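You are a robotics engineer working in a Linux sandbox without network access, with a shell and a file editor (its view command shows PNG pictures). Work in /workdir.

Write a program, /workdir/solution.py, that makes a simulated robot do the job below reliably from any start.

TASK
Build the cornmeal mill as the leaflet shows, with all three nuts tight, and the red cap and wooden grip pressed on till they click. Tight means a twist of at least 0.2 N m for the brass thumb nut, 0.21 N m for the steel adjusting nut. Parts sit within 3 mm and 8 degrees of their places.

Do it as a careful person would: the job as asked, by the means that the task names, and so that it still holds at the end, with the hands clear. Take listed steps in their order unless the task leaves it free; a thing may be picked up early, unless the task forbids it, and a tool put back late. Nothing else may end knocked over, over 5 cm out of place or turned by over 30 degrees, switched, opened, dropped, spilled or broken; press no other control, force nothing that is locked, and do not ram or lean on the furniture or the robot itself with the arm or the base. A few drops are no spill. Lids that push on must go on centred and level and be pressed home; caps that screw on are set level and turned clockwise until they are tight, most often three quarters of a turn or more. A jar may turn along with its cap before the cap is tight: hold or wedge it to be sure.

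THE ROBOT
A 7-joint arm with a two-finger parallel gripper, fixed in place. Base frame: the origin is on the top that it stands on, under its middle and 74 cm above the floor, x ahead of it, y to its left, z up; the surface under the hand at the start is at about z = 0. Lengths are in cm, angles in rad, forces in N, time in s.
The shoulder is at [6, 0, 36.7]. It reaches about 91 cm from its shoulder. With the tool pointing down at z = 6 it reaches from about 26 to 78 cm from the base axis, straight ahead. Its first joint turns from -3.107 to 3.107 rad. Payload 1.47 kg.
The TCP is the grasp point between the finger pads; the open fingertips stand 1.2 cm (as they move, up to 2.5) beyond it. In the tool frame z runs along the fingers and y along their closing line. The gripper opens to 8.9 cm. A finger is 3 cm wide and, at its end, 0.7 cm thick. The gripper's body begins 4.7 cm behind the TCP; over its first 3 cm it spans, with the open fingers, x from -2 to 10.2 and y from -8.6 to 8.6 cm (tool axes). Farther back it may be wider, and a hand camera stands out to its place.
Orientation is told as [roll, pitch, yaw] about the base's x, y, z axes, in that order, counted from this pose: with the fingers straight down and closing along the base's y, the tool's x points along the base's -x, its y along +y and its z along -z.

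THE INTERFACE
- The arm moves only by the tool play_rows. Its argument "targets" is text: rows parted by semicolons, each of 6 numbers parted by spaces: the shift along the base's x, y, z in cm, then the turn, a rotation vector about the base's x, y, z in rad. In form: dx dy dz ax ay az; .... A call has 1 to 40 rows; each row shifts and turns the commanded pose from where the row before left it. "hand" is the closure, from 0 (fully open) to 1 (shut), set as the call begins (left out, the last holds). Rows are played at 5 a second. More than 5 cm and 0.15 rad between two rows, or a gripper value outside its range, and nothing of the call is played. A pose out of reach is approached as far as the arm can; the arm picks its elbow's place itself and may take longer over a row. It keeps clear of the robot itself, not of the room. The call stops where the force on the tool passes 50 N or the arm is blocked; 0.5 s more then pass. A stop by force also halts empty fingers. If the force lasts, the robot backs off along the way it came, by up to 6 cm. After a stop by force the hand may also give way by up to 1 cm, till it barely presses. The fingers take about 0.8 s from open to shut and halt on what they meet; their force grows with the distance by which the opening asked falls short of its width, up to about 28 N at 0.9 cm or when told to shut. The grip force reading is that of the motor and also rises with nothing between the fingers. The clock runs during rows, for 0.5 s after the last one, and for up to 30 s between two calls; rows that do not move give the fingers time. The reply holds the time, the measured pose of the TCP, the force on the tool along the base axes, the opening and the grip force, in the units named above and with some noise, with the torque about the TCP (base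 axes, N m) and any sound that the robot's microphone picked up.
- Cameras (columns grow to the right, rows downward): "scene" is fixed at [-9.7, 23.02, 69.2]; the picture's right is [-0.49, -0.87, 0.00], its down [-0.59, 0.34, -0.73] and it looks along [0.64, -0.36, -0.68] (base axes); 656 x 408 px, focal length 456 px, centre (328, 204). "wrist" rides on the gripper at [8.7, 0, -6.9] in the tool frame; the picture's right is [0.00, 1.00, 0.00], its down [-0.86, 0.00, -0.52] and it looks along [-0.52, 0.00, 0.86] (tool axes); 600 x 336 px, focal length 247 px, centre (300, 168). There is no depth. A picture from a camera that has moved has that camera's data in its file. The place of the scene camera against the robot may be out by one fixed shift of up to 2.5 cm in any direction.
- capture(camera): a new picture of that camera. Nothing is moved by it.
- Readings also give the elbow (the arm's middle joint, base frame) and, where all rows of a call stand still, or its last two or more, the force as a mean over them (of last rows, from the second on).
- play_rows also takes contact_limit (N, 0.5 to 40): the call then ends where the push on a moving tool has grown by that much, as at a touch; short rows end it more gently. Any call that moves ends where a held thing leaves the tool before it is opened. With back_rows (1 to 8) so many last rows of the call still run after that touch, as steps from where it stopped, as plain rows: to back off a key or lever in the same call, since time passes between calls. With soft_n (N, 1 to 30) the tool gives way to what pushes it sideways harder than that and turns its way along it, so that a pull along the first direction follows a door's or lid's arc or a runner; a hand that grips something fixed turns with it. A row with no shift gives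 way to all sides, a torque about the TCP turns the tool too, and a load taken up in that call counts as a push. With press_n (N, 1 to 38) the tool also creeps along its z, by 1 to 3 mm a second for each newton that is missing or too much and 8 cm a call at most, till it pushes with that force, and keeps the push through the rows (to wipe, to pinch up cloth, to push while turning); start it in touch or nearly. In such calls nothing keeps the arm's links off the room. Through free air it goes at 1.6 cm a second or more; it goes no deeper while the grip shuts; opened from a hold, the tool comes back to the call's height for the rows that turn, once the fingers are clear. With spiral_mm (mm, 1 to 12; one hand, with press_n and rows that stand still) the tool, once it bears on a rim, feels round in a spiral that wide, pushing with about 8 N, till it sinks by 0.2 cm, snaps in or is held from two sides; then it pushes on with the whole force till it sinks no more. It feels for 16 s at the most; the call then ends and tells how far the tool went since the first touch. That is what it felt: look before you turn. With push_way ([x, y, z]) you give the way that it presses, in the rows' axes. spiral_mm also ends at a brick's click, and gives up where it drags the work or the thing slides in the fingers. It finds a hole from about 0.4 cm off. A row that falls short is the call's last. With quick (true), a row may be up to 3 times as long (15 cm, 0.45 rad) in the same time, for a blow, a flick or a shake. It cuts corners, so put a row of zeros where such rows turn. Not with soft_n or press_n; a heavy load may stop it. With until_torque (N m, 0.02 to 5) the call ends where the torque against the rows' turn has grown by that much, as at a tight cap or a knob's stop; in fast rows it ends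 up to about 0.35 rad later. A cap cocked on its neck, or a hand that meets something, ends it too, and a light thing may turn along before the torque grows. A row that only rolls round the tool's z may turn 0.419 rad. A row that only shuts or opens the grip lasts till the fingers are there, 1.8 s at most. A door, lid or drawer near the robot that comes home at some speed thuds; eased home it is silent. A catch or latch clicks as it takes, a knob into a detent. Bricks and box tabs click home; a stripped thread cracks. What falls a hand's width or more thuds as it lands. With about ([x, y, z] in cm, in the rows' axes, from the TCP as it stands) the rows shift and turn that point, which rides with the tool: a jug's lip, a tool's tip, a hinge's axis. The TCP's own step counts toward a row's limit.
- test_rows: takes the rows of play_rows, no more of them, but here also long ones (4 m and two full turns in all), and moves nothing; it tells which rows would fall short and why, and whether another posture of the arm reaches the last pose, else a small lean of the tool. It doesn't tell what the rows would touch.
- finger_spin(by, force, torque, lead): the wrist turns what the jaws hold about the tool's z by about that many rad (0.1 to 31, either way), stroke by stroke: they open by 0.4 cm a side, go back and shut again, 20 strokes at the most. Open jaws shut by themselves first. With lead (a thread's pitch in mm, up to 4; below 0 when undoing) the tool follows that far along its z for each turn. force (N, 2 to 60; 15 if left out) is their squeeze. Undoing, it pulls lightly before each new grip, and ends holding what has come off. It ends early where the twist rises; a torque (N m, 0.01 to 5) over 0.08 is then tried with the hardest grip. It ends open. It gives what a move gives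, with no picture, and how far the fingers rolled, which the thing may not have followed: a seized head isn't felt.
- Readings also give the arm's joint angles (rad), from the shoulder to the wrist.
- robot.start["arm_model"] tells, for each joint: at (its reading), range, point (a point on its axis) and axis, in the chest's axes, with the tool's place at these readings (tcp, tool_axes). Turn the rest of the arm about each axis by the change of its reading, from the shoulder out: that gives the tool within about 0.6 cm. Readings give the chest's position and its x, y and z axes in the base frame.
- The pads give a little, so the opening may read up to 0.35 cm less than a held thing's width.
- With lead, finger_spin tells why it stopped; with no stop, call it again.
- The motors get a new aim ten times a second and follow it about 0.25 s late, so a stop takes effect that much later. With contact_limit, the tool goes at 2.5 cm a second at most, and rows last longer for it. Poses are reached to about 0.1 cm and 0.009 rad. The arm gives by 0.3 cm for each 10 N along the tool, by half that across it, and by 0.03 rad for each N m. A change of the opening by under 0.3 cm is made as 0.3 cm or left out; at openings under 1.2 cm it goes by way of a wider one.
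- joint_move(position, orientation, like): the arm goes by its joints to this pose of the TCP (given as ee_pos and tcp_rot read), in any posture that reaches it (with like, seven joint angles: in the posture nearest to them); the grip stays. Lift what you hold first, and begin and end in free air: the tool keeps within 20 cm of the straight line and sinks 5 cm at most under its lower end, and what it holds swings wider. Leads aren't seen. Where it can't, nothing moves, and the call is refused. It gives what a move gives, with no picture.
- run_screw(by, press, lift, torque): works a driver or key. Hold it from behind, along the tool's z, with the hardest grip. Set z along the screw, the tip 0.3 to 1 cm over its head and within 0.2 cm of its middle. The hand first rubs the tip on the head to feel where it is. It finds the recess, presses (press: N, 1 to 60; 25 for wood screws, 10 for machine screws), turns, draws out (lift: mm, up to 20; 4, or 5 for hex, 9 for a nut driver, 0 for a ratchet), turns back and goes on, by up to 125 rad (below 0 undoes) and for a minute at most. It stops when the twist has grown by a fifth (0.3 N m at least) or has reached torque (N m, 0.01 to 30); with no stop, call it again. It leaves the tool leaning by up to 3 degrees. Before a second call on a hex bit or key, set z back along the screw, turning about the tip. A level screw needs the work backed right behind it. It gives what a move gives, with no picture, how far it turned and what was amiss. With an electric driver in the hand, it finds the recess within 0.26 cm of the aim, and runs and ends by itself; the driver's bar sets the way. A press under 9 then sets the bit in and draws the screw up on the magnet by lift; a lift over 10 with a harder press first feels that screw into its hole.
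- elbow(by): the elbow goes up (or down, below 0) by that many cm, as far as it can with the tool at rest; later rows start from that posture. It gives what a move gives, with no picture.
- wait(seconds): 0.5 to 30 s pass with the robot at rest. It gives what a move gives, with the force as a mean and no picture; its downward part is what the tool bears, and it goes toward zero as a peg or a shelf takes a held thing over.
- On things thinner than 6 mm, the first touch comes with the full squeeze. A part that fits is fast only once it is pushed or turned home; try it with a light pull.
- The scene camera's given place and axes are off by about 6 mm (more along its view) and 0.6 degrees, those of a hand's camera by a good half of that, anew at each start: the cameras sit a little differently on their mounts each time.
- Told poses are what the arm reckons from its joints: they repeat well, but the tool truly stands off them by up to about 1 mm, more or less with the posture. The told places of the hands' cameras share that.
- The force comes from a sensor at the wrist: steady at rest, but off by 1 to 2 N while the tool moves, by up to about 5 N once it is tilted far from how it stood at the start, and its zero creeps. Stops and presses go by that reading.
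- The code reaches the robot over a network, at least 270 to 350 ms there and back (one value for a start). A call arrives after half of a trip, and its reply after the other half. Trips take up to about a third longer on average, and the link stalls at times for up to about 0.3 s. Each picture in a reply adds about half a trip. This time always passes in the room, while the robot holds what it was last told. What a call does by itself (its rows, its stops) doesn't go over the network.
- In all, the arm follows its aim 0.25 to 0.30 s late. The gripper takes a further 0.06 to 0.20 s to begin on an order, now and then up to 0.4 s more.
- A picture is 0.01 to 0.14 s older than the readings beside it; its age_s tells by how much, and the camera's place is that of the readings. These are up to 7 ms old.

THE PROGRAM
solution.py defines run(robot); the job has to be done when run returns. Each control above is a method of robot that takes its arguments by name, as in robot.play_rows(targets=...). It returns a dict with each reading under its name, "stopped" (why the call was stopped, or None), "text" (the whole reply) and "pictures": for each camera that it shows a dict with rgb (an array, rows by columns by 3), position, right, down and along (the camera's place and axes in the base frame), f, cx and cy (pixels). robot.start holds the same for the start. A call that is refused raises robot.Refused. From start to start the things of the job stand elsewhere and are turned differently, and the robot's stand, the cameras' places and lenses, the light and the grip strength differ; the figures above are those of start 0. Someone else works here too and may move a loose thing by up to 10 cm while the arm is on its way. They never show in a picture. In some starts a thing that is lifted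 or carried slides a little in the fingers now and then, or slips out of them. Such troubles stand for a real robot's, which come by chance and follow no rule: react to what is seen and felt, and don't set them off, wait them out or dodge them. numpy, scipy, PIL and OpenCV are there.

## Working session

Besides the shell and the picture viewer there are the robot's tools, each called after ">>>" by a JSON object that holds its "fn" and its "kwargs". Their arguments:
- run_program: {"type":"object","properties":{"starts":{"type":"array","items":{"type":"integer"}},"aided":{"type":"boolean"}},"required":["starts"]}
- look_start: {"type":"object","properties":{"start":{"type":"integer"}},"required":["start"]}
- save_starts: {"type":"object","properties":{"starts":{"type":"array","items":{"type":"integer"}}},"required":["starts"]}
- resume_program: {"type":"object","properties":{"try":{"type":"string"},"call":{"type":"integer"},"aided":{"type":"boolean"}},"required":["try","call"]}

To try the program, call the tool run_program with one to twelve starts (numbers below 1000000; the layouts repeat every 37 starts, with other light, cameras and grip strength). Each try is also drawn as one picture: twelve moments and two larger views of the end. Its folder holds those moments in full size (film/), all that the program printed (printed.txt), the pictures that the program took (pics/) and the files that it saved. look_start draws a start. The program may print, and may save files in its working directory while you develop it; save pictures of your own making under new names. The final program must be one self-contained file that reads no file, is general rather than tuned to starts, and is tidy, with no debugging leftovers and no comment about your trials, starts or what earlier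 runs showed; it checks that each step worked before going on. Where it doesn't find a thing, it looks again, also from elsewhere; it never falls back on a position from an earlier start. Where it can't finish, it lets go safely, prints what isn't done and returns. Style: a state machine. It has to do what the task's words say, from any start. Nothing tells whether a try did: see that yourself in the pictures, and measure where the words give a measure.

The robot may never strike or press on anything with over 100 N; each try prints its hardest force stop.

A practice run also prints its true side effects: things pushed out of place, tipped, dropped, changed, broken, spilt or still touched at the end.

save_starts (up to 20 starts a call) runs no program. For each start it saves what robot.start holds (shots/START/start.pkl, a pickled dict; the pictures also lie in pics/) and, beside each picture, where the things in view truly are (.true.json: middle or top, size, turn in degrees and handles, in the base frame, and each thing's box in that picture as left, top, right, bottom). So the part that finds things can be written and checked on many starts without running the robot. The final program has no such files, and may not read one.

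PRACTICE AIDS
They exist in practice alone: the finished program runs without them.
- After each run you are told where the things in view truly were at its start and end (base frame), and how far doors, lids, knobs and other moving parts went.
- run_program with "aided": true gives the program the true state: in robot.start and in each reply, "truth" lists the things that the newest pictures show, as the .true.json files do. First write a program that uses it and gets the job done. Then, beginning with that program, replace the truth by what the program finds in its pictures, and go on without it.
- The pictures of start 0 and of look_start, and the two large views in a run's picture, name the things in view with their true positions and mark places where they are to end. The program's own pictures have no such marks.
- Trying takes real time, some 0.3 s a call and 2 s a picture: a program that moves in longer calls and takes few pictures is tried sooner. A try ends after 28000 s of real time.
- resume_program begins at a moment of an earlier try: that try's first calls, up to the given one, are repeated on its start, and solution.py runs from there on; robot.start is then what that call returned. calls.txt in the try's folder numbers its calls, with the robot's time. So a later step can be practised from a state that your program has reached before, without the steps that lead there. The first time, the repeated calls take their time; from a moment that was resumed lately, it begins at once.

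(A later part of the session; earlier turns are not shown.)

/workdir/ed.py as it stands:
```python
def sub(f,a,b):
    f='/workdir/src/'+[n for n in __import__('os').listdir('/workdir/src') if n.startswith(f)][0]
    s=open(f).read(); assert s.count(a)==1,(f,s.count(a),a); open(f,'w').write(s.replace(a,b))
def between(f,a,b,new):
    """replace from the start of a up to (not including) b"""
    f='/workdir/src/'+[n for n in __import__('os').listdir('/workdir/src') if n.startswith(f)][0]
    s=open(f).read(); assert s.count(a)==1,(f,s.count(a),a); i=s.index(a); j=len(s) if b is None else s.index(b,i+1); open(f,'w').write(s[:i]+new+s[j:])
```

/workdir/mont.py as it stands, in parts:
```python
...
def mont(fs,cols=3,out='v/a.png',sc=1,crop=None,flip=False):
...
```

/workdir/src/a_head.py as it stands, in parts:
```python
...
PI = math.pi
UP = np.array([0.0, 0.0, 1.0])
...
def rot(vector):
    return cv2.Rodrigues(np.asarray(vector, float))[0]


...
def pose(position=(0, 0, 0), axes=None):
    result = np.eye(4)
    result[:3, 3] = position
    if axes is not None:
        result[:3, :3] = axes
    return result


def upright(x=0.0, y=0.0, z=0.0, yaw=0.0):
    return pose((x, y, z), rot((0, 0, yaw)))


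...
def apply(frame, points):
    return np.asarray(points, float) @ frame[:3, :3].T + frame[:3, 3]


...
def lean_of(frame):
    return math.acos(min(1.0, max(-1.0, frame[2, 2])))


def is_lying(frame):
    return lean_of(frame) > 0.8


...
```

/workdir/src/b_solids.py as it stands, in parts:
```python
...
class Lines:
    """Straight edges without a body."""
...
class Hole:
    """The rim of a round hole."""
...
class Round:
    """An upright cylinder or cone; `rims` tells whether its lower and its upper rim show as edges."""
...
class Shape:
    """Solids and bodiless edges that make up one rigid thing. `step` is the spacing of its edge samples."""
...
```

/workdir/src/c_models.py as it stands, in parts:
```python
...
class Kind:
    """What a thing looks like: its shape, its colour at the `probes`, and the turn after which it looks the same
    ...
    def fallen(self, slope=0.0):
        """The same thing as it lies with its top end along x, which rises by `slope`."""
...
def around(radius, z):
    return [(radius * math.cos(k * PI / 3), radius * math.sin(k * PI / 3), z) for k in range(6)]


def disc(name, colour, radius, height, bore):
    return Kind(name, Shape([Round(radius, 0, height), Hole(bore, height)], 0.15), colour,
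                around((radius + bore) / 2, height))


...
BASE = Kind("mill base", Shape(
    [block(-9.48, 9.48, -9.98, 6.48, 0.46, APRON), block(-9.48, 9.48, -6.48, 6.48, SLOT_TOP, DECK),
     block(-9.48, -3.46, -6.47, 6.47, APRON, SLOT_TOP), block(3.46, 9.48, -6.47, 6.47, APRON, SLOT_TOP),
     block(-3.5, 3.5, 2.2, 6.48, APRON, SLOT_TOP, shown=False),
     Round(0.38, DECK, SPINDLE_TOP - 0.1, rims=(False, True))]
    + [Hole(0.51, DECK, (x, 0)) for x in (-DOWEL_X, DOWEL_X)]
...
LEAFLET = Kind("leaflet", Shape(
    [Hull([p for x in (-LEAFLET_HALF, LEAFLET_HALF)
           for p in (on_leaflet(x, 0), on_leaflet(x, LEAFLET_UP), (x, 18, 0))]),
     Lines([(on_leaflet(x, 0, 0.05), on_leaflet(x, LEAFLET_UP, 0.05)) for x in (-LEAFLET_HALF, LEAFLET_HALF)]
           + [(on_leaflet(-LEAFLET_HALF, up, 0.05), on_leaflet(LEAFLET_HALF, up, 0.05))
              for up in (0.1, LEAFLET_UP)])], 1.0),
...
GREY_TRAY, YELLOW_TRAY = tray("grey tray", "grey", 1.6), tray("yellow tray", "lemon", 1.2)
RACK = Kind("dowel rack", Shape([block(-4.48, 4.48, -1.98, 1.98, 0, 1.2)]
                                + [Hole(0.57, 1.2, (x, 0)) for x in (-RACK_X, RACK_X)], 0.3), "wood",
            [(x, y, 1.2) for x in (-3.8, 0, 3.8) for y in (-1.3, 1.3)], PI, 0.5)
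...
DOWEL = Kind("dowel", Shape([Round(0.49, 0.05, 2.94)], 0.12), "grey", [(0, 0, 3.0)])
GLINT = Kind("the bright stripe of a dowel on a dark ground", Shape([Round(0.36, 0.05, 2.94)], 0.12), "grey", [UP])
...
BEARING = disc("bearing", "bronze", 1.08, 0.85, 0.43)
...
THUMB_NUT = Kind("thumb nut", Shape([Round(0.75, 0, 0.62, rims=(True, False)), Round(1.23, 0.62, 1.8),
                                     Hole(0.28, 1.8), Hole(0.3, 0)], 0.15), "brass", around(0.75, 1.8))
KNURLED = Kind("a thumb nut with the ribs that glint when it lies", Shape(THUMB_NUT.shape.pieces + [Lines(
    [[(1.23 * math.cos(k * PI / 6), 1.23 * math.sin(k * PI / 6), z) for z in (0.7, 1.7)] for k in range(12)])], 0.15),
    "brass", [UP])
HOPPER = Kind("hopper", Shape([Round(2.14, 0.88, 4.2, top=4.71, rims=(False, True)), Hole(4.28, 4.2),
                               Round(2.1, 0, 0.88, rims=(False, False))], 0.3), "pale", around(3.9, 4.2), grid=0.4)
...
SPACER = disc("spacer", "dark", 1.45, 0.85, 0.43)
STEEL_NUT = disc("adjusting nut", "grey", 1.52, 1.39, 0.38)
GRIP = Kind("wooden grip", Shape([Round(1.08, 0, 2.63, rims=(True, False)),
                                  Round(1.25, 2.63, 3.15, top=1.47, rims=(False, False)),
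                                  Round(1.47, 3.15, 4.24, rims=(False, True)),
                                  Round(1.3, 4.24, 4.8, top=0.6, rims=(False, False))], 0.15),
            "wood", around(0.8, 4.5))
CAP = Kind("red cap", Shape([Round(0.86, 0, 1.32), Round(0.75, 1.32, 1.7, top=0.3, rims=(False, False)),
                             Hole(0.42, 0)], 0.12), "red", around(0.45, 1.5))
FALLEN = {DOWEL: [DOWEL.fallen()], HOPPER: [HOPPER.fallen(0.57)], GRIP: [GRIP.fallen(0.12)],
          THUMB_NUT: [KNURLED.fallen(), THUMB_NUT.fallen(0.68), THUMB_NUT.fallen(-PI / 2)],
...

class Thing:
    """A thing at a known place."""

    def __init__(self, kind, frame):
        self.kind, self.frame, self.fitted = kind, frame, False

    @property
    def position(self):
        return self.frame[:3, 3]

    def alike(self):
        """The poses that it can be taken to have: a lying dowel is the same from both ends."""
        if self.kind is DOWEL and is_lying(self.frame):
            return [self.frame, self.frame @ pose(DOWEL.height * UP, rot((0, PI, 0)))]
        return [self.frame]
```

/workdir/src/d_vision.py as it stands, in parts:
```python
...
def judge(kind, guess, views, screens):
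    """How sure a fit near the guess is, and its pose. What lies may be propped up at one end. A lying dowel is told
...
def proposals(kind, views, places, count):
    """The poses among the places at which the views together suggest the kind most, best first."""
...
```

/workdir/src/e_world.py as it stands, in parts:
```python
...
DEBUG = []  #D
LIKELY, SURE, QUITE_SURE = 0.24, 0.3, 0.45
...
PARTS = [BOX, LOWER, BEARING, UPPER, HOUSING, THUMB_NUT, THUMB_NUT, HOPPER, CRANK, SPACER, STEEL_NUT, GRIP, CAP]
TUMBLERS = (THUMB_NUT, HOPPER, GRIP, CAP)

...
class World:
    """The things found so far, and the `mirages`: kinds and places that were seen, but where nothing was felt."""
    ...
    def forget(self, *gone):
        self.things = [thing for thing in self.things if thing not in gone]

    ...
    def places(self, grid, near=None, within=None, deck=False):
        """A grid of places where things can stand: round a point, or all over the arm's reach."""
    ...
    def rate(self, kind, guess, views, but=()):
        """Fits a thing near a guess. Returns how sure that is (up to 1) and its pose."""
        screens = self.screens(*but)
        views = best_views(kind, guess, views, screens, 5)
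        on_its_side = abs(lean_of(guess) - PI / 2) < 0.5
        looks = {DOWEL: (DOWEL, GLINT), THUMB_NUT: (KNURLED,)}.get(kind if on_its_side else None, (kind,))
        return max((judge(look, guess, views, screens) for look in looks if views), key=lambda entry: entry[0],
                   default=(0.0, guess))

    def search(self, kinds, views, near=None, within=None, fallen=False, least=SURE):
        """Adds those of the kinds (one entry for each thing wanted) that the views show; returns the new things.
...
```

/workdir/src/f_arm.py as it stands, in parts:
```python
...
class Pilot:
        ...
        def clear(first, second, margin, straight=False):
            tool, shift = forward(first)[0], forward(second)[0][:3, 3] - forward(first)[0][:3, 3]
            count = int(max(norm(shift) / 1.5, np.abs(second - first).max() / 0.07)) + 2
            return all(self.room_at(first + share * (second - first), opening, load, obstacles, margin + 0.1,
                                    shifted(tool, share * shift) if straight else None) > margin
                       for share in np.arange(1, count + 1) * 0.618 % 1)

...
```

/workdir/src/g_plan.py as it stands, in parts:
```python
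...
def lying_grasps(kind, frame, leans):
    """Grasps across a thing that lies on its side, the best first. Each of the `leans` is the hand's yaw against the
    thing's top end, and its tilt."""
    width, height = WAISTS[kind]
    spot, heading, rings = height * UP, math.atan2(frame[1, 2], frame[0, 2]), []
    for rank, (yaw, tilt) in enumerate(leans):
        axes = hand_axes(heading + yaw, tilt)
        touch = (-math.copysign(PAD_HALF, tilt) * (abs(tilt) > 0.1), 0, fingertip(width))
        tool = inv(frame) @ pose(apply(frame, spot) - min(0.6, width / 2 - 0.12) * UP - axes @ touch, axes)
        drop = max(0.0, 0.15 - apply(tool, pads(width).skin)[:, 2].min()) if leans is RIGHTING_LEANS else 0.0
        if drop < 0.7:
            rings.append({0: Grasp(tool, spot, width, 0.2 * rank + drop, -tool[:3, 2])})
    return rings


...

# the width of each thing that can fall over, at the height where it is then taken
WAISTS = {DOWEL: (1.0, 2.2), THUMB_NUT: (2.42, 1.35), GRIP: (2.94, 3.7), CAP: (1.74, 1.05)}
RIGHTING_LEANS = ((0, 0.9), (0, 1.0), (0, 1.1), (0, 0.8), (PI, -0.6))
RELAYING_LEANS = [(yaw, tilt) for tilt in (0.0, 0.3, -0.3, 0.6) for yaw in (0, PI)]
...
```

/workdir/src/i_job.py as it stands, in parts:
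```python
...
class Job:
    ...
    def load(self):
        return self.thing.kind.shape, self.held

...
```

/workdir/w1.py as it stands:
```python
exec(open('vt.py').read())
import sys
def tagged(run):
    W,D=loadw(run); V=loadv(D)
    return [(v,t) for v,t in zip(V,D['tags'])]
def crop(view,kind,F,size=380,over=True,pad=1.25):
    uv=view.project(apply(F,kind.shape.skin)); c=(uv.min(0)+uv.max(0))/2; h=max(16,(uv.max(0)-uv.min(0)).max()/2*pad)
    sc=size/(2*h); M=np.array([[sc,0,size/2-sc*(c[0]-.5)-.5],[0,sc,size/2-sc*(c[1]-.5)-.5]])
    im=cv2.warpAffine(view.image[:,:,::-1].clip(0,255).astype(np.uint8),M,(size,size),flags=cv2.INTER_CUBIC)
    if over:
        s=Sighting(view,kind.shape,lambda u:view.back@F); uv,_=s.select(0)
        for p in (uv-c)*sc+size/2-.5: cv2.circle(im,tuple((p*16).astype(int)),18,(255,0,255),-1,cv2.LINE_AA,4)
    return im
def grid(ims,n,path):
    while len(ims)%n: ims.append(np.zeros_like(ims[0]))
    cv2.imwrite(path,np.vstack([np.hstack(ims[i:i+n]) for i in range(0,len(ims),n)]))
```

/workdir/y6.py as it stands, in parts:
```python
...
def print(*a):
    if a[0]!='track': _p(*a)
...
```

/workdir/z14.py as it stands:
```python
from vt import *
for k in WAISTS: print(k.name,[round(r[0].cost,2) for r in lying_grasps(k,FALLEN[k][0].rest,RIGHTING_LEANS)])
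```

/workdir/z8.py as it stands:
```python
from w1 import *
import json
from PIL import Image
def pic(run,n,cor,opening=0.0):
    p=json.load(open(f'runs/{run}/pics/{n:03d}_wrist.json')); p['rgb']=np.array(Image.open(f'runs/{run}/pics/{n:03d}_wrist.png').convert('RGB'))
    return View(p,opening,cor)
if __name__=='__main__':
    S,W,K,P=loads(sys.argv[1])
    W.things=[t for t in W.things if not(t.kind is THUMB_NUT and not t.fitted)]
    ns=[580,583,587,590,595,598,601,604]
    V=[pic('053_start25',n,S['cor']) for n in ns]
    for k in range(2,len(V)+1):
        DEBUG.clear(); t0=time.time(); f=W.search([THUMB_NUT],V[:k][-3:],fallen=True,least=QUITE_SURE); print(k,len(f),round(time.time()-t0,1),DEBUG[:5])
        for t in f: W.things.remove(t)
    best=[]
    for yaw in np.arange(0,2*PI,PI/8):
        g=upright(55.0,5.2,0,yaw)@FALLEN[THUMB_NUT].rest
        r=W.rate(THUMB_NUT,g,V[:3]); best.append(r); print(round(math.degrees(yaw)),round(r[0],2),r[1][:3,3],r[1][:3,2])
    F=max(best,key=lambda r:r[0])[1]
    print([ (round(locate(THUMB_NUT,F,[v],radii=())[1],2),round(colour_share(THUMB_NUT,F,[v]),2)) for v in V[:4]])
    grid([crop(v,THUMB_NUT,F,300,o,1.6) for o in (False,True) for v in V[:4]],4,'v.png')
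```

>>> {"fn": "run_program", "kwargs": {"starts": [30,31,32,33,34]}}

```text
start 30: the program ran to its end; ended at 1707 s after 918 calls; force stops 0; side effects: none; picture: runs/060_start30/film.png
truly, at the start (base frame, cm): cornmeal mill base middle [53.8, -14.8, 10.3], turned -130.0 degrees; meal scoop box middle [36.4, -7.0, 1.8], turned -45.0 degrees; steel dowel middle [39.3, 16.8, 2.2], turned -45.0 degrees; steel dowel middle [42.8, 13.3, 2.2], turned -45.0 degrees; lower grinding burr middle [34.0, 10.8, 1.3], turned -45.0 degrees; bronze bearing middle [39.3, 5.5, 0.9], turned -45.0 degrees; upper grinding burr middle [48.3, 4.3, 4.7], turned -45.0 degrees; green burr housing middle [80.3, -25.1, 3.3], turned -45.0 degrees; cream hopper middle [78.3, -38.0, 2.5], turned -45.0 degrees; green crank middle [68.5, -43.3, 2.2], turned -45.0 degrees; black spacer middle [23.4, 0.9, 0.9], turned -45.0 degrees; brass thumb nut middle [28.3, 5.9, 1.3], turned -45.0 degrees; brass thumb nut middle [33.3, 0.9, 1.3], turned -45.0 degrees; steel adjusting nut middle [28.3, -4.0, 1.1], turned -45.0 degrees; red spindle cap middle [63.3, -32.9, 1.3], turned -45.0 degrees; wooden crank grip middle [69.3, -28.3, 2.8], turned -45.0 degrees
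truly, at the end (base frame, cm): cornmeal mill base middle [53.8, -14.8, 10.3], turned -130.0 degrees; meal scoop box middle [52.6, -13.7, 2.6], turned -130.0 degrees; upper grinding burr middle [55.2, -15.9, 12.4], turned 172.0 degrees; green burr housing middle [55.2, -16.0, 9.1], turned 50.0 degrees; cream hopper middle [55.2, -16.0, 13.1], turned 5.0 degrees; green crank middle [52.9, -18.6, 17.4], turned -130.0 degrees; black spacer middle [55.2, -16.0, 17.2], turned -33.0 degrees; brass thumb nut middle [60.0, -10.2, 7.8], turned -83.0 degrees; brass thumb nut middle [50.3, -21.7, 7.8], turned -66.0 degrees; steel adjusting nut middle [55.2, -15.9, 18.4], turned 10.0 degrees; red spindle cap middle [55.2, -15.9, 20.4], turned -40.0 degrees; wooden crank grip middle [50.3, -21.7, 19.2], turned -40.0 degrees; mill leaflet middle [74.1, 3.4, 13.3], turned -45.0 degrees; pale yellow enamel tray middle [74.2, -33.2, 0.6], turned -45.0 degrees; speckled enamel tray middle [36.8, 3.0, 0.8], turned -45.0 degrees
The mill is built.

start 31: the program ran to its end; ended at 1718 s after 933 calls; force stops 0; side effects: none; picture: runs/060_start31/film.png
truly, at the start (base frame, cm): cornmeal mill base middle [57.3, -6.5, 10.3], turned -60.0 degrees; meal scoop box middle [37.1, 0.6, 1.8], turned -45.0 degrees; steel dowel middle [40.0, 24.4, 2.2], turned -45.0 degrees; steel dowel middle [43.5, 20.9, 2.2], turned -45.0 degrees; lower grinding burr middle [34.6, 18.4, 1.3], turned -45.0 degrees; bronze bearing middle [40.0, 13.1, 0.9], turned -45.0 degrees; upper grinding burr middle [48.9, 11.9, 4.7], turned -45.0 degrees; green burr housing middle [80.3, -18.0, 3.3], turned -45.0 degrees; cream hopper middle [78.3, -30.9, 2.5], turned -45.0 degrees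; green crank middle [57.5, -45.0, 1.8], turned 88.0 degrees; black spacer middle [21.6, -2.0, 0.5], turned -37.0 degrees; brass thumb nut middle [29.0, 13.4, 1.3], turned -45.0 degrees; brass thumb nut middle [33.9, 8.5, 1.3], turned -45.0 degrees; steel adjusting nut middle [29.0, 3.5, 1.1], turned -45.0 degrees; red spindle cap middle [63.3, -25.8, 1.3], turned -45.0 degrees; wooden crank grip middle [69.3, -21.2, 2.8], turned -45.0 degrees
truly, at the end (base frame, cm): cornmeal mill base middle [57.3, -6.5, 10.3], turned -60.0 degrees; meal scoop box middle [55.8, -7.3, 2.6], turned -60.0 degrees; upper grinding burr middle [58.9, -5.6, 12.4], turned 61.0 degrees; green burr housing middle [58.9, -5.6, 9.1], turned -60.0 degrees; cream hopper middle [59.0, -5.7, 13.1], turned 0.0 degrees; green crank middle [60.6, -8.6, 17.4], turned -60.0 degrees; black spacer middle [58.8, -5.5, 17.2], turned -59.0 degrees; brass thumb nut middle [55.1, 0.9, 7.8], turned 167.0 degrees; brass thumb nut middle [62.5, -12.1, 7.8], turned 15.0 degrees; steel adjusting nut middle [58.8, -5.6, 18.4], turned 4.0 degrees; red spindle cap middle [58.8, -5.6, 20.4], turned -60.0 degrees; wooden crank grip middle [62.6, -12.1, 19.2], turned -28.0 degrees; mill leaflet middle [74.1, 10.4, 13.3], turned -45.0 degrees; pale yellow enamel tray middle [74.2, -26.2, 0.6], turned -45.0 degrees; speckled enamel tray middle [37.5, 10.6, 0.8], turned -45.0 degrees
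approach: the thumb nut is not where it was
line_up: the crank was not in line
The mill is built.

start 32: the program ran to its end; ended at 1928 s after 1053 calls; force stops 0; side effects: none; picture: runs/060_start32/film.png
truly, at the start (base frame, cm): cornmeal mill base middle [50.7, 30.9, 10.3], turned -11.0 degrees; meal scoop box middle [30.8, 21.6, 1.8], turned 0.0 degrees; steel dowel middle [21.0, 40.5, 2.2], turned 0.0 degrees; lower grinding burr middle [16.5, 32.5, 1.3], turned 0.0 degrees; bronze bearing middle [24.0, 32.5, 0.9], turned 0.0 degrees; upper grinding burr middle [31.2, 38.0, 4.7], turned 0.0 degrees; green burr housing middle [74.5, 39.0, 3.3], turned 0.0 degrees; cream hopper middle [82.2, 28.5, 2.5], turned 0.0 degrees; green crank middle [84.7, 10.9, 1.8], turned -8.0 degrees; black spacer middle [22.2, 19.1, 0.9], turned -89.0 degrees; brass thumb nut middle [16.0, 25.0, 1.3], turned 0.0 degrees; brass thumb nut middle [23.0, 25.0, 1.3], turned 0.0 degrees; steel adjusting nut middle [23.6, 8.9, 0.7], turned 92.0 degrees; red spindle cap middle [68.0, 21.5, 1.3], turned 0.0 degrees; wooden crank grip middle [69.0, 29.0, 2.8], turned 0.0 degrees; speckled enamel tray middle [24.0, 29.0, 0.8], turned 0.0 degrees
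truly, at the end (base frame, cm): cornmeal mill base middle [50.7, 30.9, 10.3], turned -12.0 degrees; meal scoop box middle [50.5, 29.1, 2.6], turned -12.0 degrees; upper grinding burr middle [51.1, 32.6, 12.4], turned -129.0 degrees; green burr housing middle [51.1, 32.6, 9.1], turned -12.0 degrees; cream hopper middle [51.2, 32.7, 13.1], turned 63.0 degrees; green crank middle [54.7, 32.1, 17.2], turned -9.0 degrees; black spacer middle [51.1, 32.7, 17.4], turned -104.0 degrees; brass thumb nut middle [58.4, 31.2, 7.8], turned 97.0 degrees; brass thumb nut middle [43.7, 34.2, 7.8], turned -174.0 degrees; steel adjusting nut middle [29.1, 40.7, 2.0], turned -155.0 degrees; red spindle cap middle [68.0, 21.5, 1.3], turned 0.0 degrees; wooden crank grip middle [69.0, 29.0, 2.8], turned 0.0 degrees; speckled enamel tray middle [24.0, 29.0, 0.8], turned 0.0 degrees; mill leaflet middle [50.0, 54.7, 13.3], turned 0.0 degrees
approach: the lower burr is not where it was
aim: the arm was stopped on its way (stopped in row 8: the held thing left the tool; the commanded pose is now the measured one)
approach: the adjusting nut is not where it was
approach: the adjusting nut is not where it was
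approach: the adjusting nut is not where it was
approach: the adjusting nut is not where it was
approach: the adjusting nut is not where it was
approach: the adjusting nut is not where it was
grasp: the fingers have missed the adjusting nut
approach: the adjusting nut is not where it was
Not done: adjusting nut, wooden grip, red cap.

start 33: the program ran to its end; ended at 1820 s after 995 calls; force stops 0; side effects: none; picture: runs/060_start33/film.png
truly, at the start (base frame, cm): cornmeal mill base middle [53.7, -18.0, 10.3], turned -58.0 degrees; meal scoop box middle [35.9, -6.5, 1.8], turned -40.0 degrees; steel dowel middle [36.9, 17.5, 2.2], turned -40.0 degrees; steel dowel middle [40.7, 14.3, 2.2], turned -40.0 degrees; lower grinding burr middle [32.1, 11.1, 1.3], turned -40.0 degrees; bronze bearing middle [37.8, 6.2, 0.9], turned -40.0 degrees; upper grinding burr middle [46.9, 5.7, 4.7], turned -40.0 degrees; green burr housing middle [80.3, -25.1, 3.3], turned -45.0 degrees; cream hopper middle [78.3, -38.0, 2.5], turned -45.0 degrees; green crank middle [68.5, -43.3, 2.2], turned -45.0 degrees; black spacer middle [22.3, 0.4, 0.9], turned -40.0 degrees; brass thumb nut middle [26.9, 5.7, 1.3], turned -40.0 degrees; brass thumb nut middle [32.2, 1.2, 1.3], turned -40.0 degrees; steel adjusting nut middle [26.3, -2.5, 1.1], turned -126.0 degrees; red spindle cap middle [63.3, -32.9, 1.3], turned -45.0 degrees; wooden crank grip middle [69.3, -28.3, 2.8], turned -45.0 degrees
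truly, at the end (base frame, cm): cornmeal mill base middle [53.7, -18.0, 10.3], turned -58.0 degrees; meal scoop box middle [52.2, -18.9, 2.6], turned -58.0 degrees; upper grinding burr middle [55.2, -17.0, 12.4], turned 64.0 degrees; green burr housing middle [55.2, -17.0, 9.1], turned -58.0 degrees; cream hopper middle [55.2, -16.9, 13.1], turned 18.0 degrees; green crank middle [57.0, -20.0, 17.4], turned -58.0 degrees; black spacer middle [55.2, -17.0, 17.2], turned -21.0 degrees; brass thumb nut middle [59.1, -23.5, 7.8], turned 23.0 degrees; brass thumb nut middle [51.2, -10.7, 7.8], turned 155.0 degrees; steel adjusting nut middle [55.1, -17.1, 18.4], turned 2.0 degrees; red spindle cap middle [55.1, -17.1, 20.4], turned -28.0 degrees; wooden crank grip middle [59.1, -23.4, 19.2], turned -43.0 degrees; mill leaflet middle [74.1, 3.4, 13.3], turned -45.0 degrees; pale yellow enamel tray middle [74.2, -33.2, 0.6], turned -45.0 degrees; speckled enamel tray middle [35.5, 3.6, 0.8], turned -40.0 degrees
line_up: the crank was not in line
line_up: the crank was not in line
The mill is built.

start 34: the program ran to its end; ended at 1742 s after 966 calls; force stops 0; side effects: none; picture: runs/060_start34/film.png
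truly, at the start (base frame, cm): cornmeal mill base middle [56.7, -5.4, 10.3], turned -49.0 degrees; meal scoop box middle [37.1, 0.6, 1.8], turned -45.0 degrees; steel dowel middle [43.5, 20.9, 2.2], turned -45.0 degrees; lower grinding burr middle [34.6, 18.4, 1.3], turned -45.0 degrees; bronze bearing middle [40.0, 13.1, 0.9], turned -45.0 degrees; upper grinding burr middle [48.9, 11.9, 4.7], turned -45.0 degrees; green burr housing middle [80.3, -18.0, 3.3], turned -45.0 degrees; cream hopper middle [78.3, -30.9, 2.5], turned -45.0 degrees; green crank middle [60.2, -45.2, 1.8], turned 97.0 degrees; black spacer middle [24.0, 8.5, 0.9], turned -45.0 degrees; brass thumb nut middle [29.0, 13.4, 1.3], turned -45.0 degrees; brass thumb nut middle [33.9, 8.5, 1.3], turned -45.0 degrees; steel adjusting nut middle [19.7, -1.7, 0.7], turned 117.0 degrees; red spindle cap middle [63.3, -25.8, 1.3], turned -45.0 degrees; wooden crank grip middle [69.3, -21.2, 2.8], turned -45.0 degrees
truly, at the end (base frame, cm): cornmeal mill base middle [56.7, -5.4, 10.3], turned -49.0 degrees; meal scoop box middle [55.4, -6.5, 2.6], turned -50.0 degrees; upper grinding burr middle [58.0, -4.2, 12.4], turned -47.0 degrees; green burr housing middle [58.1, -4.2, 9.1], turned -49.0 degrees; cream hopper middle [58.1, -4.2, 13.1], turned 8.0 degrees; green crank middle [60.3, -6.8, 17.4], turned -49.0 degrees; black spacer middle [58.0, -4.2, 17.2], turned -86.0 degrees; brass thumb nut middle [62.9, -9.9, 7.8], turned -155.0 degrees; brass thumb nut middle [53.1, 1.5, 7.8], turned -18.0 degrees; steel adjusting nut middle [58.0, -4.2, 18.4], turned -108.0 degrees; red spindle cap middle [58.0, -4.2, 20.4], turned -49.0 degrees; wooden crank grip middle [62.9, -9.9, 19.2], turned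 -19.0 degrees; mill leaflet middle [74.1, 10.4, 13.3], turned -45.0 degrees; speckled enamel tray middle [37.5, 10.6, 0.8], turned -45.0 degrees; pale yellow enamel tray middle [74.2, -26.2, 0.6], turned -45.0 degrees
approach: the spacer is not where it was
line_up: the crank was not in line
The mill is built.
```

```bash
cd /workdir; ls runs/060_start32/pics | tail -32 | grep png | tr '\n' ' '; grep -n 'left the tool' runs/060_start32/calls.txt | cut -c1-200; tail -n 3 runs/060_start32/calls.txt | cut -c1-200; cat mont.py
```

```text
940_wrist.png 944_wrist.png 947_wrist.png 950_wrist.png 954_wrist.png 958_wrist.png 962_wrist.png 965_wrist.png 969_wrist.png 972_wrist.png 977_wrist.png 982_wrist.png 985_wrist.png 991_wrist.png 995_wrist.png 999_wrist.png 1051 1916.4 s wait
1052 1916.8 s capture
1053 1927.5 s play_rows
import cv2,glob,numpy as np,sys,os
def mont(fs,cols=3,out='v/a.png',sc=1,crop=None,flip=False):
    ims=[]
    for f in fs:
        im=cv2.imread(f) if isinstance(f,str) else f
        if crop: im=im[crop[1]:crop[3],crop[0]:crop[2]]
        if flip: im=im[::-1,::-1]
        im=cv2.resize(im,None,fx=sc,fy=sc,interpolation=cv2.INTER_CUBIC if sc>=1 else cv2.INTER_AREA)
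        if isinstance(f,str): cv2.putText(im,os.path.basename(f)[:-4],(3,14),0,.5,(255,0,255),1)
        ims.append(im)
    h=max(i.shape[0] for i in ims); w=max(i.shape[1] for i in ims)
    rows=(len(ims)+cols-1)//cols
    M=np.zeros((rows*h,cols*w,3),np.uint8)
    for i,im in enumerate(ims): M[i//cols*h:i//cols*h+im.shape[0],i%cols*w:i%cols*w+im.shape[1]]=im
    cv2.imwrite(out,M)
```

View /workdir/runs/060_start32/film.png

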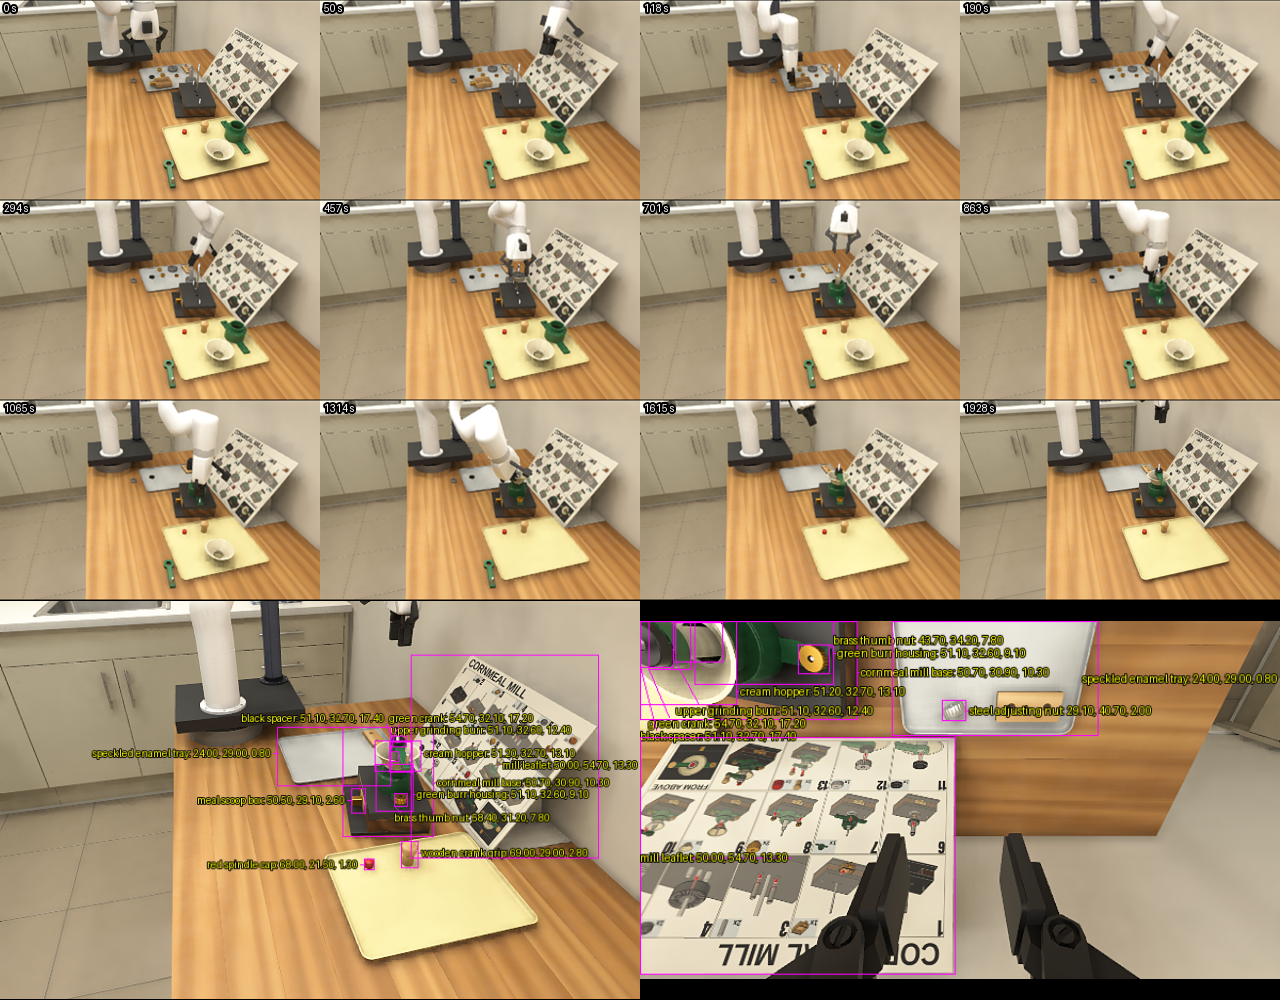

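```bash
cd /workdir && python3 - <<'EOF'
import glob,json,numpy as np
from mont import mont
fs=sorted(glob.glob('runs/060_start32/pics/*_wrist.png'),key=lambda f:int(f.split('/')[-1].split('_')[0]))
fs=[f for f in fs if int(f.split('/')[-1].split('_')[0])>845]
for f in fs:
    j=json.load(open(f[:-3]+'json')); print(f.split('/')[-1][:4],np.round(j['position']).astype(int),end='; ')
mont(fs[:30],5,'v.png',0.55)
EOF
```

```text
847_ [29 26 14]; 850_ [29 26 10]; 856_ [30 26  8]; 863_ [57 37 29]; 877_ [60 38 30]; 882_ [33 14 14]; 885_ [33 14 10]; 890_ [33 14  8]; 897_ [36 46 11]; 907_ [38 41 16]; 910_ [38 41 12]; 915_ [38 41 10]; 922_ [28 34 24]; 925_ [33 34 27]; 929_ [27 38 30]; 932_ [48 33 34]; 937_ [73 30 34]; 940_ [21 28 34]; 944_ [52 29 34]; 947_ [27 26 34]; 950_ [29 35 43]; 954_ [40 26 46]; 958_ [31 32 16]; 962_ [27 37 25]; 965_ [31 38 28]; 969_ [25 41 31]; 972_ [48 33 34]; 977_ [73 30 34]; 982_ [26 49 16]; 985_ [27 49 12]; 991_ [29 32 16]; 995_ [27 38 25]; 999_ [31 38 28]; 1003 [25 42 31]; 1006 [48 33 34]; 1011 [73 30 34]; 1014 [21 28 34]; 1018 [52 29 34]; 1021 [27 27 34]; 1024 [29 35 43]; 1027 [40 26 46]; 1031 [31 32 16]; 1035 [27 37 25]; 1038 [31 38 28]; 1042 [25 41 31]; 1045 [48 33 34]; 1051 [73 30 34]; 1054 [21 28 34]; 1058 [52 29 34]; 1061 [27 26 34]; 1064 [29 35 43]; 1067 [40 26 46]; 1071 [31 32 16]; 1075 [27 37 25]; 1078 [31 38 28]; 1082 [25 41 31]; 1085 [48 33 34]; 1090 [73 30 34]; 1095 [26 49 16]; 1098 [27 49 12]; 1104 [26 49 16]; 1107 [26 49 12]; 1112 [26 49 10]; 1119 [29 32 16]; 
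```

View /workdir/v.png

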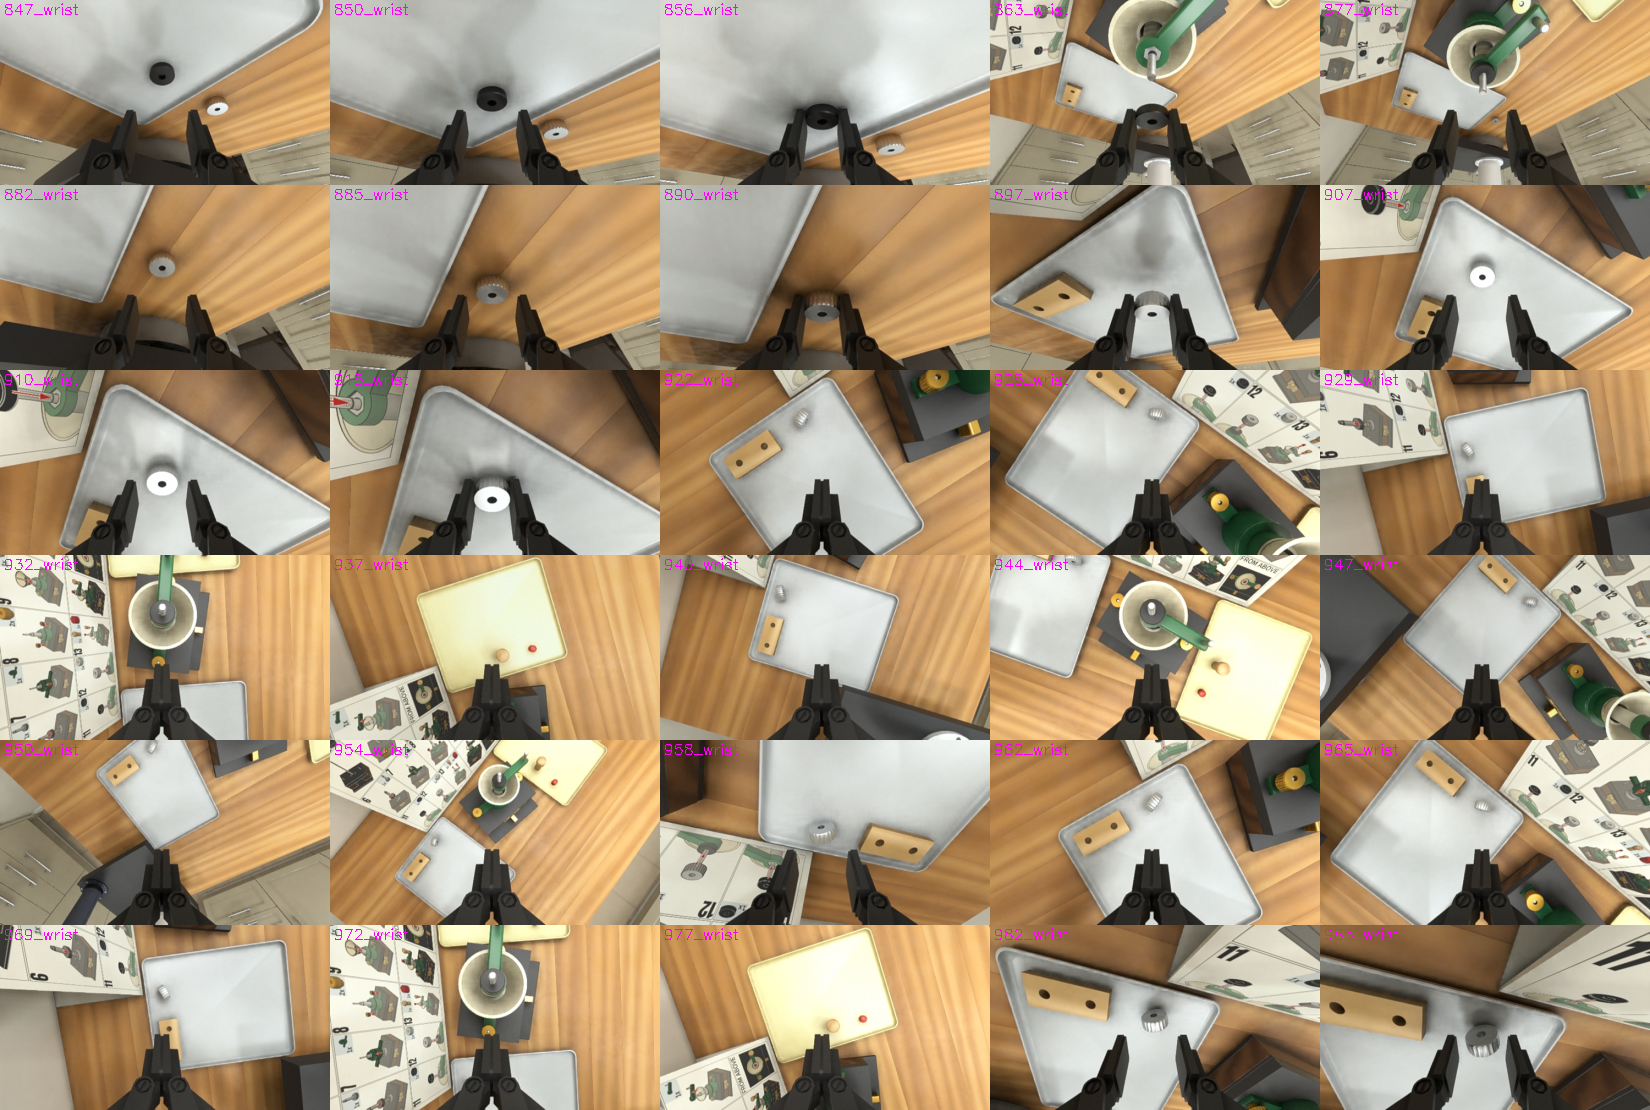

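```bash
cd /workdir && python3 - <<'EOF'
import re,glob
for f in sorted(glob.glob('runs/0[2-5]*/log.txt')):
    if f[5:8] in ('056','057','059'): continue
    L=open(f).read().split('\n'); st=''
    last=-99
    for i,l in enumerate(L):
        if l.startswith('== '): st=l
        if ('left the tool' in l or 'has left the fingers' in l) and i>last+15:
            last=i
            name=' '.join(st.split()[2:]); key={'thumb nut':'nut','red cap':'cap','upper burr':'burr','lower burr':'burr','adjusting nut':'nut','wooden grip':'grip','scoop box':'box'}.get(name,name)
            m=re.findall(key+r'\[([^\]]*)\] y(-?\d+) t(\S+) z([-\d.]+)','\n'.join(L[i-1:i+30]))
            z=re.search(r'-> \[([^\]]*)\]',l) or re.search(r'-> \[([^\]]*)\]',L[i-1])
            print(f[5:-8],st,'at',z and z.group(1),'land',m[-1] if m else None)
EOF
grep -l 'left the' runs/053*/printed.txt runs/060*/printed.txt | xargs grep -h 'left the' | cut -c1-100
```

```text
031_start0 == aim bearing at 38.84, 13.15, 18.35 land ('39.1, 12.8, 0.9', '-41', '0', '0.4')
031_start5 == aim housing at 75.77, 42.64, 22.15 land ('76.7, 43.6, 3.3', '3', '0', '0.4')
038_start0 == slide scoop box at 32.46, -3.06, 7.43 land None
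038_start0 == slide scoop box at 32.1, -3.26, 12.62 land ('33.8, -1.8, 2.0', '-44', '2', '0.4')
045_start8 == insert housing at None land ('49.5, 30.9, 9.1', '6', '0', '6.2')
046_start12 == grasp lower burr at 33.69, 18.79, 5.9 land ('48.0, 11.6, 4.7', '-45', '0', '0.4')
046_start12 == aim lower burr at 37.11, 19.1, 15.66 land ('37.0, 18.7, 1.3', '-43', '0', '0.4')
050_start38 == aim dowel at 39.61, 31.87, 11.72 land ('27.2, 41.6, 26.2', '28', '1', '24.7')
050_start43 == grasp scoop box at 32.5, -3.19, 6.64 land ('36.0, -0.1, 1.8', '-47', '0', '0.4')
052_start39 == aim bearing at 23.54, 32.39, 27.41 land ('24.0, 32.3, 0.9', '-5', '0', '0.4')
052_start39 == park thumb nut at 16.6, 25.19, 17.32 land ('16.1, 24.9, 1.3', '1', '0', '0.4')
grasp: the scoop box has left the fingers
aim: the arm was stopped on its way (stopped in row 4: the held thing left the tool; the commanded p
aim: the arm was stopped on its way (the held thing left the tool; the commanded pose is now the mea
aim: the arm was stopped on its way (stopped in row 8: the held thing left the tool; the commanded p
```

```bash
cd /workdir && cat > e1.py <<'EOF'
exec(open('ed.py').read())
sub('c','''    return Kind(name, Shape([Round(radius, 0, height), Hole(bore, height)], 0.15), colour,
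                around((radius + bore) / 2, height))
''','''    return Kind(name, Shape([Round(radius, 0, height), Hole(bore, height), Hole(bore, 0)], 0.15), colour,
                around((radius + bore) / 2, height))


def knurled(kind, radius, low, high):
    """The same nut with the ribs that glint when it lies."""
    ribs = [[(radius * math.cos(k * PI / 6), radius * math.sin(k * PI / 6), z) for z in (low, high)] for k in range(12)]
    return Kind(kind.name, Shape(kind.shape.pieces + [Lines(ribs)], 0.15), kind.colour, [kind.height / 2 * UP])
''')
between('c','''KNURLED = Kind(''','''HOPPER = Kind''','')
between('c','''FALLEN = {''','''

class Thing''','''ON_ITS_SIDE = {DOWEL: (DOWEL, GLINT), THUMB_NUT: (knurled(THUMB_NUT, 1.23, 0.7, 1.7),),
               STEEL_NUT: (knurled(STEEL_NUT, 1.52, 0.1, 1.3), STEEL_NUT)}
FALLEN = {DOWEL: [DOWEL.fallen()], BEARING: [BEARING.fallen()], HOPPER: [HOPPER.fallen(0.57)],
          THUMB_NUT: [ON_ITS_SIDE[THUMB_NUT][0].fallen(), THUMB_NUT.fallen(0.68), THUMB_NUT.fallen(-PI / 2)],
          SPACER: [SPACER.fallen()], STEEL_NUT: [ON_ITS_SIDE[STEEL_NUT][0].fallen()], GRIP: [GRIP.fallen(0.12)],
          CAP: [CAP.fallen(), CAP.fallen(-PI / 2)]}
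''')
sub('c','''a lying dowel is the same from both ends."""
        if self.kind is DOWEL and is_lying(self.frame):
            return [self.frame, self.frame @ pose(DOWEL.height * UP, rot((0, PI, 0)))]''','''a lying dowel or ring is the same from both ends."""
        if self.kind in (DOWEL, BEARING, SPACER, STEEL_NUT) and is_lying(self.frame):
            return [self.frame, self.frame @ pose(self.kind.height * UP, rot((0, PI, 0)))]''')
sub('e','''        on_its_side = abs(lean_of(guess) - PI / 2) < 0.5
        looks = {DOWEL: (DOWEL, GLINT), THUMB_NUT: (KNURLED,)}.get(kind if on_its_side else None, (kind,))
''','''        looks = ON_ITS_SIDE.get(kind, (kind,)) if abs(lean_of(guess) - PI / 2) < 0.5 else (kind,)
''')
sub('e','''TUMBLERS = (THUMB_NUT, HOPPER, GRIP, CAP)''','''TUMBLERS = [kind for kind in FALLEN if kind is not DOWEL]''')
sub('g','''    width, height = WAISTS[kind]
''','''    width, height, depth = WAISTS[kind]
''')
sub('g','''min(0.6, width / 2 - 0.12) * UP''','''depth * UP''')
between('g','''# the width of each thing that can fall''','''RIGHTING_LEANS =''','''# for each thing that can fall over: its width, the height where it is then taken, and how far under its axis
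WAISTS = {DOWEL: (1.0, 2.2, 0.38), BEARING: (2.12, 0.85, 0.88), THUMB_NUT: (2.42, 1.35, 0.6), SPACER: (2.9, 0.85, 1.1),
          STEEL_NUT: (3.04, 1.3, 1.1), GRIP: (2.94, 3.7, 0.6), CAP: (1.74, 1.05, 0.6)}
''')
EOF
python3 e1.py; export OMP_NUM_THREADS=1 OPENBLAS_NUM_THREADS=1; python3 z14.py; cat > z16.py <<'EOF'
from z8 import *
run='060_start32'; cor=np.eye(4)
W=World(); W.things=[Thing(GREY_TRAY,upright(24,29,0,0)),Thing(BASE,upright(50.7,30.9,0,-.2)@upright(0,1.75)),Thing(LEAFLET,upright(50,54.7)@upright(0,-9.65)),Thing(RACK,upright(18.5,40.5,.4))]
V=[pic(run,n,cor) for n in (922,925,929,932)]
k=STEEL_NUT
for sub in (V[:2],V[:3]):
    DEBUG.clear(); t0=time.time(); f=W.search([k],sub,fallen=True,least=LIKELY); print(len(f),round(time.time()-t0,1),DEBUG[:6]); W.forget(*f)
V=[pic(run,958,cor,4.4),pic(run,982,cor,4.4),pic(run,922,cor)]
for look in ON_ITS_SIDE[k]:
    r=sorted(((*judge(look,upright(29.1,40.7,.4,yaw)@FALLEN[k][0].rest,V,[]),yaw) for yaw in np.arange(8)*PI/8),key=lambda e:-e[0]); print([round(e[0],2) for e in r],apply(r[0][1],k.shape.middle),r[0][1][:3,2])
print('upright',max(W.rate(k,g,V)[0] for g in proposals(k,V,W.places(.3,np.array([29,40.7,0]),3),3)+[upright(29.1,40.7,.4)]))
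F=r[0][1]; grid([crop(v,k,F,300,o,1.6) for o in (False,True) for v in V],3,'v.png')
print([round(W.rate(k,F,[v])[0],2) for v in V+[pic(run,985,cor,4.4)]])
EOF
python3 z16.py
```

```text
dowel [0.0, 0.2, 0.4, np.float64(0.64), np.float64(1.23)]
bearing [np.float64(1.06)]
thumb nut [np.float64(0.66), np.float64(0.62), np.float64(0.56)]
spacer [np.float64(1.06)]
adjusting nut [np.float64(0.67), np.float64(0.61)]
wooden grip [0.0, 0.2, 0.4, 0.6, 0.8]
red cap [np.float64(0.86)]
1 0.7 [('adjusting nut', 0.33, [28.4, 40.9], 0, False, True), ('adjusting nut', 0.28, [41.2, 26.3], 0, False, False), ('adjusting nut', 0.26, [54.5, 35.6], -125, True, False), ('adjusting nut', 0.23, [49.0, 25.7], -114, True, False), ('adjusting nut', 0.14, [34.7, 42.6], 0, False, False), ('adjusting nut', 0.0, [57.8, 38.3], 0, False, False)]
1 0.8 [('adjusting nut', 0.31, [41.2, 26.2], 0, False, False), ('adjusting nut', 0.29, [28.4, 40.8], 0, False, True), ('adjusting nut', 0.1, [34.9, 42.9], 0, False, False), ('adjusting nut', 0.07, [13.2, 16.1], 0, False, False), ('adjusting nut', 0.0, [29.2, 63.2], 0, True, False), ('adjusting nut', 0.0, [30.6, 63.2], 180, True, False)]
[0.25, 0.23, 0.19, 0.15, 0.11, 0.07, 0.04, 0.03] [28.787 40.643  1.92 ] [-0.635  0.773  0.   ]
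[0.27, 0.22, 0.22, 0.1, 0.06, 0.05, 0.05, 0.03] [28.809 40.661  1.92 ] [-0.637  0.771  0.   ]
upright 0.36161623711366564
[0.48, 0.65, 0.39, 0.63]
```

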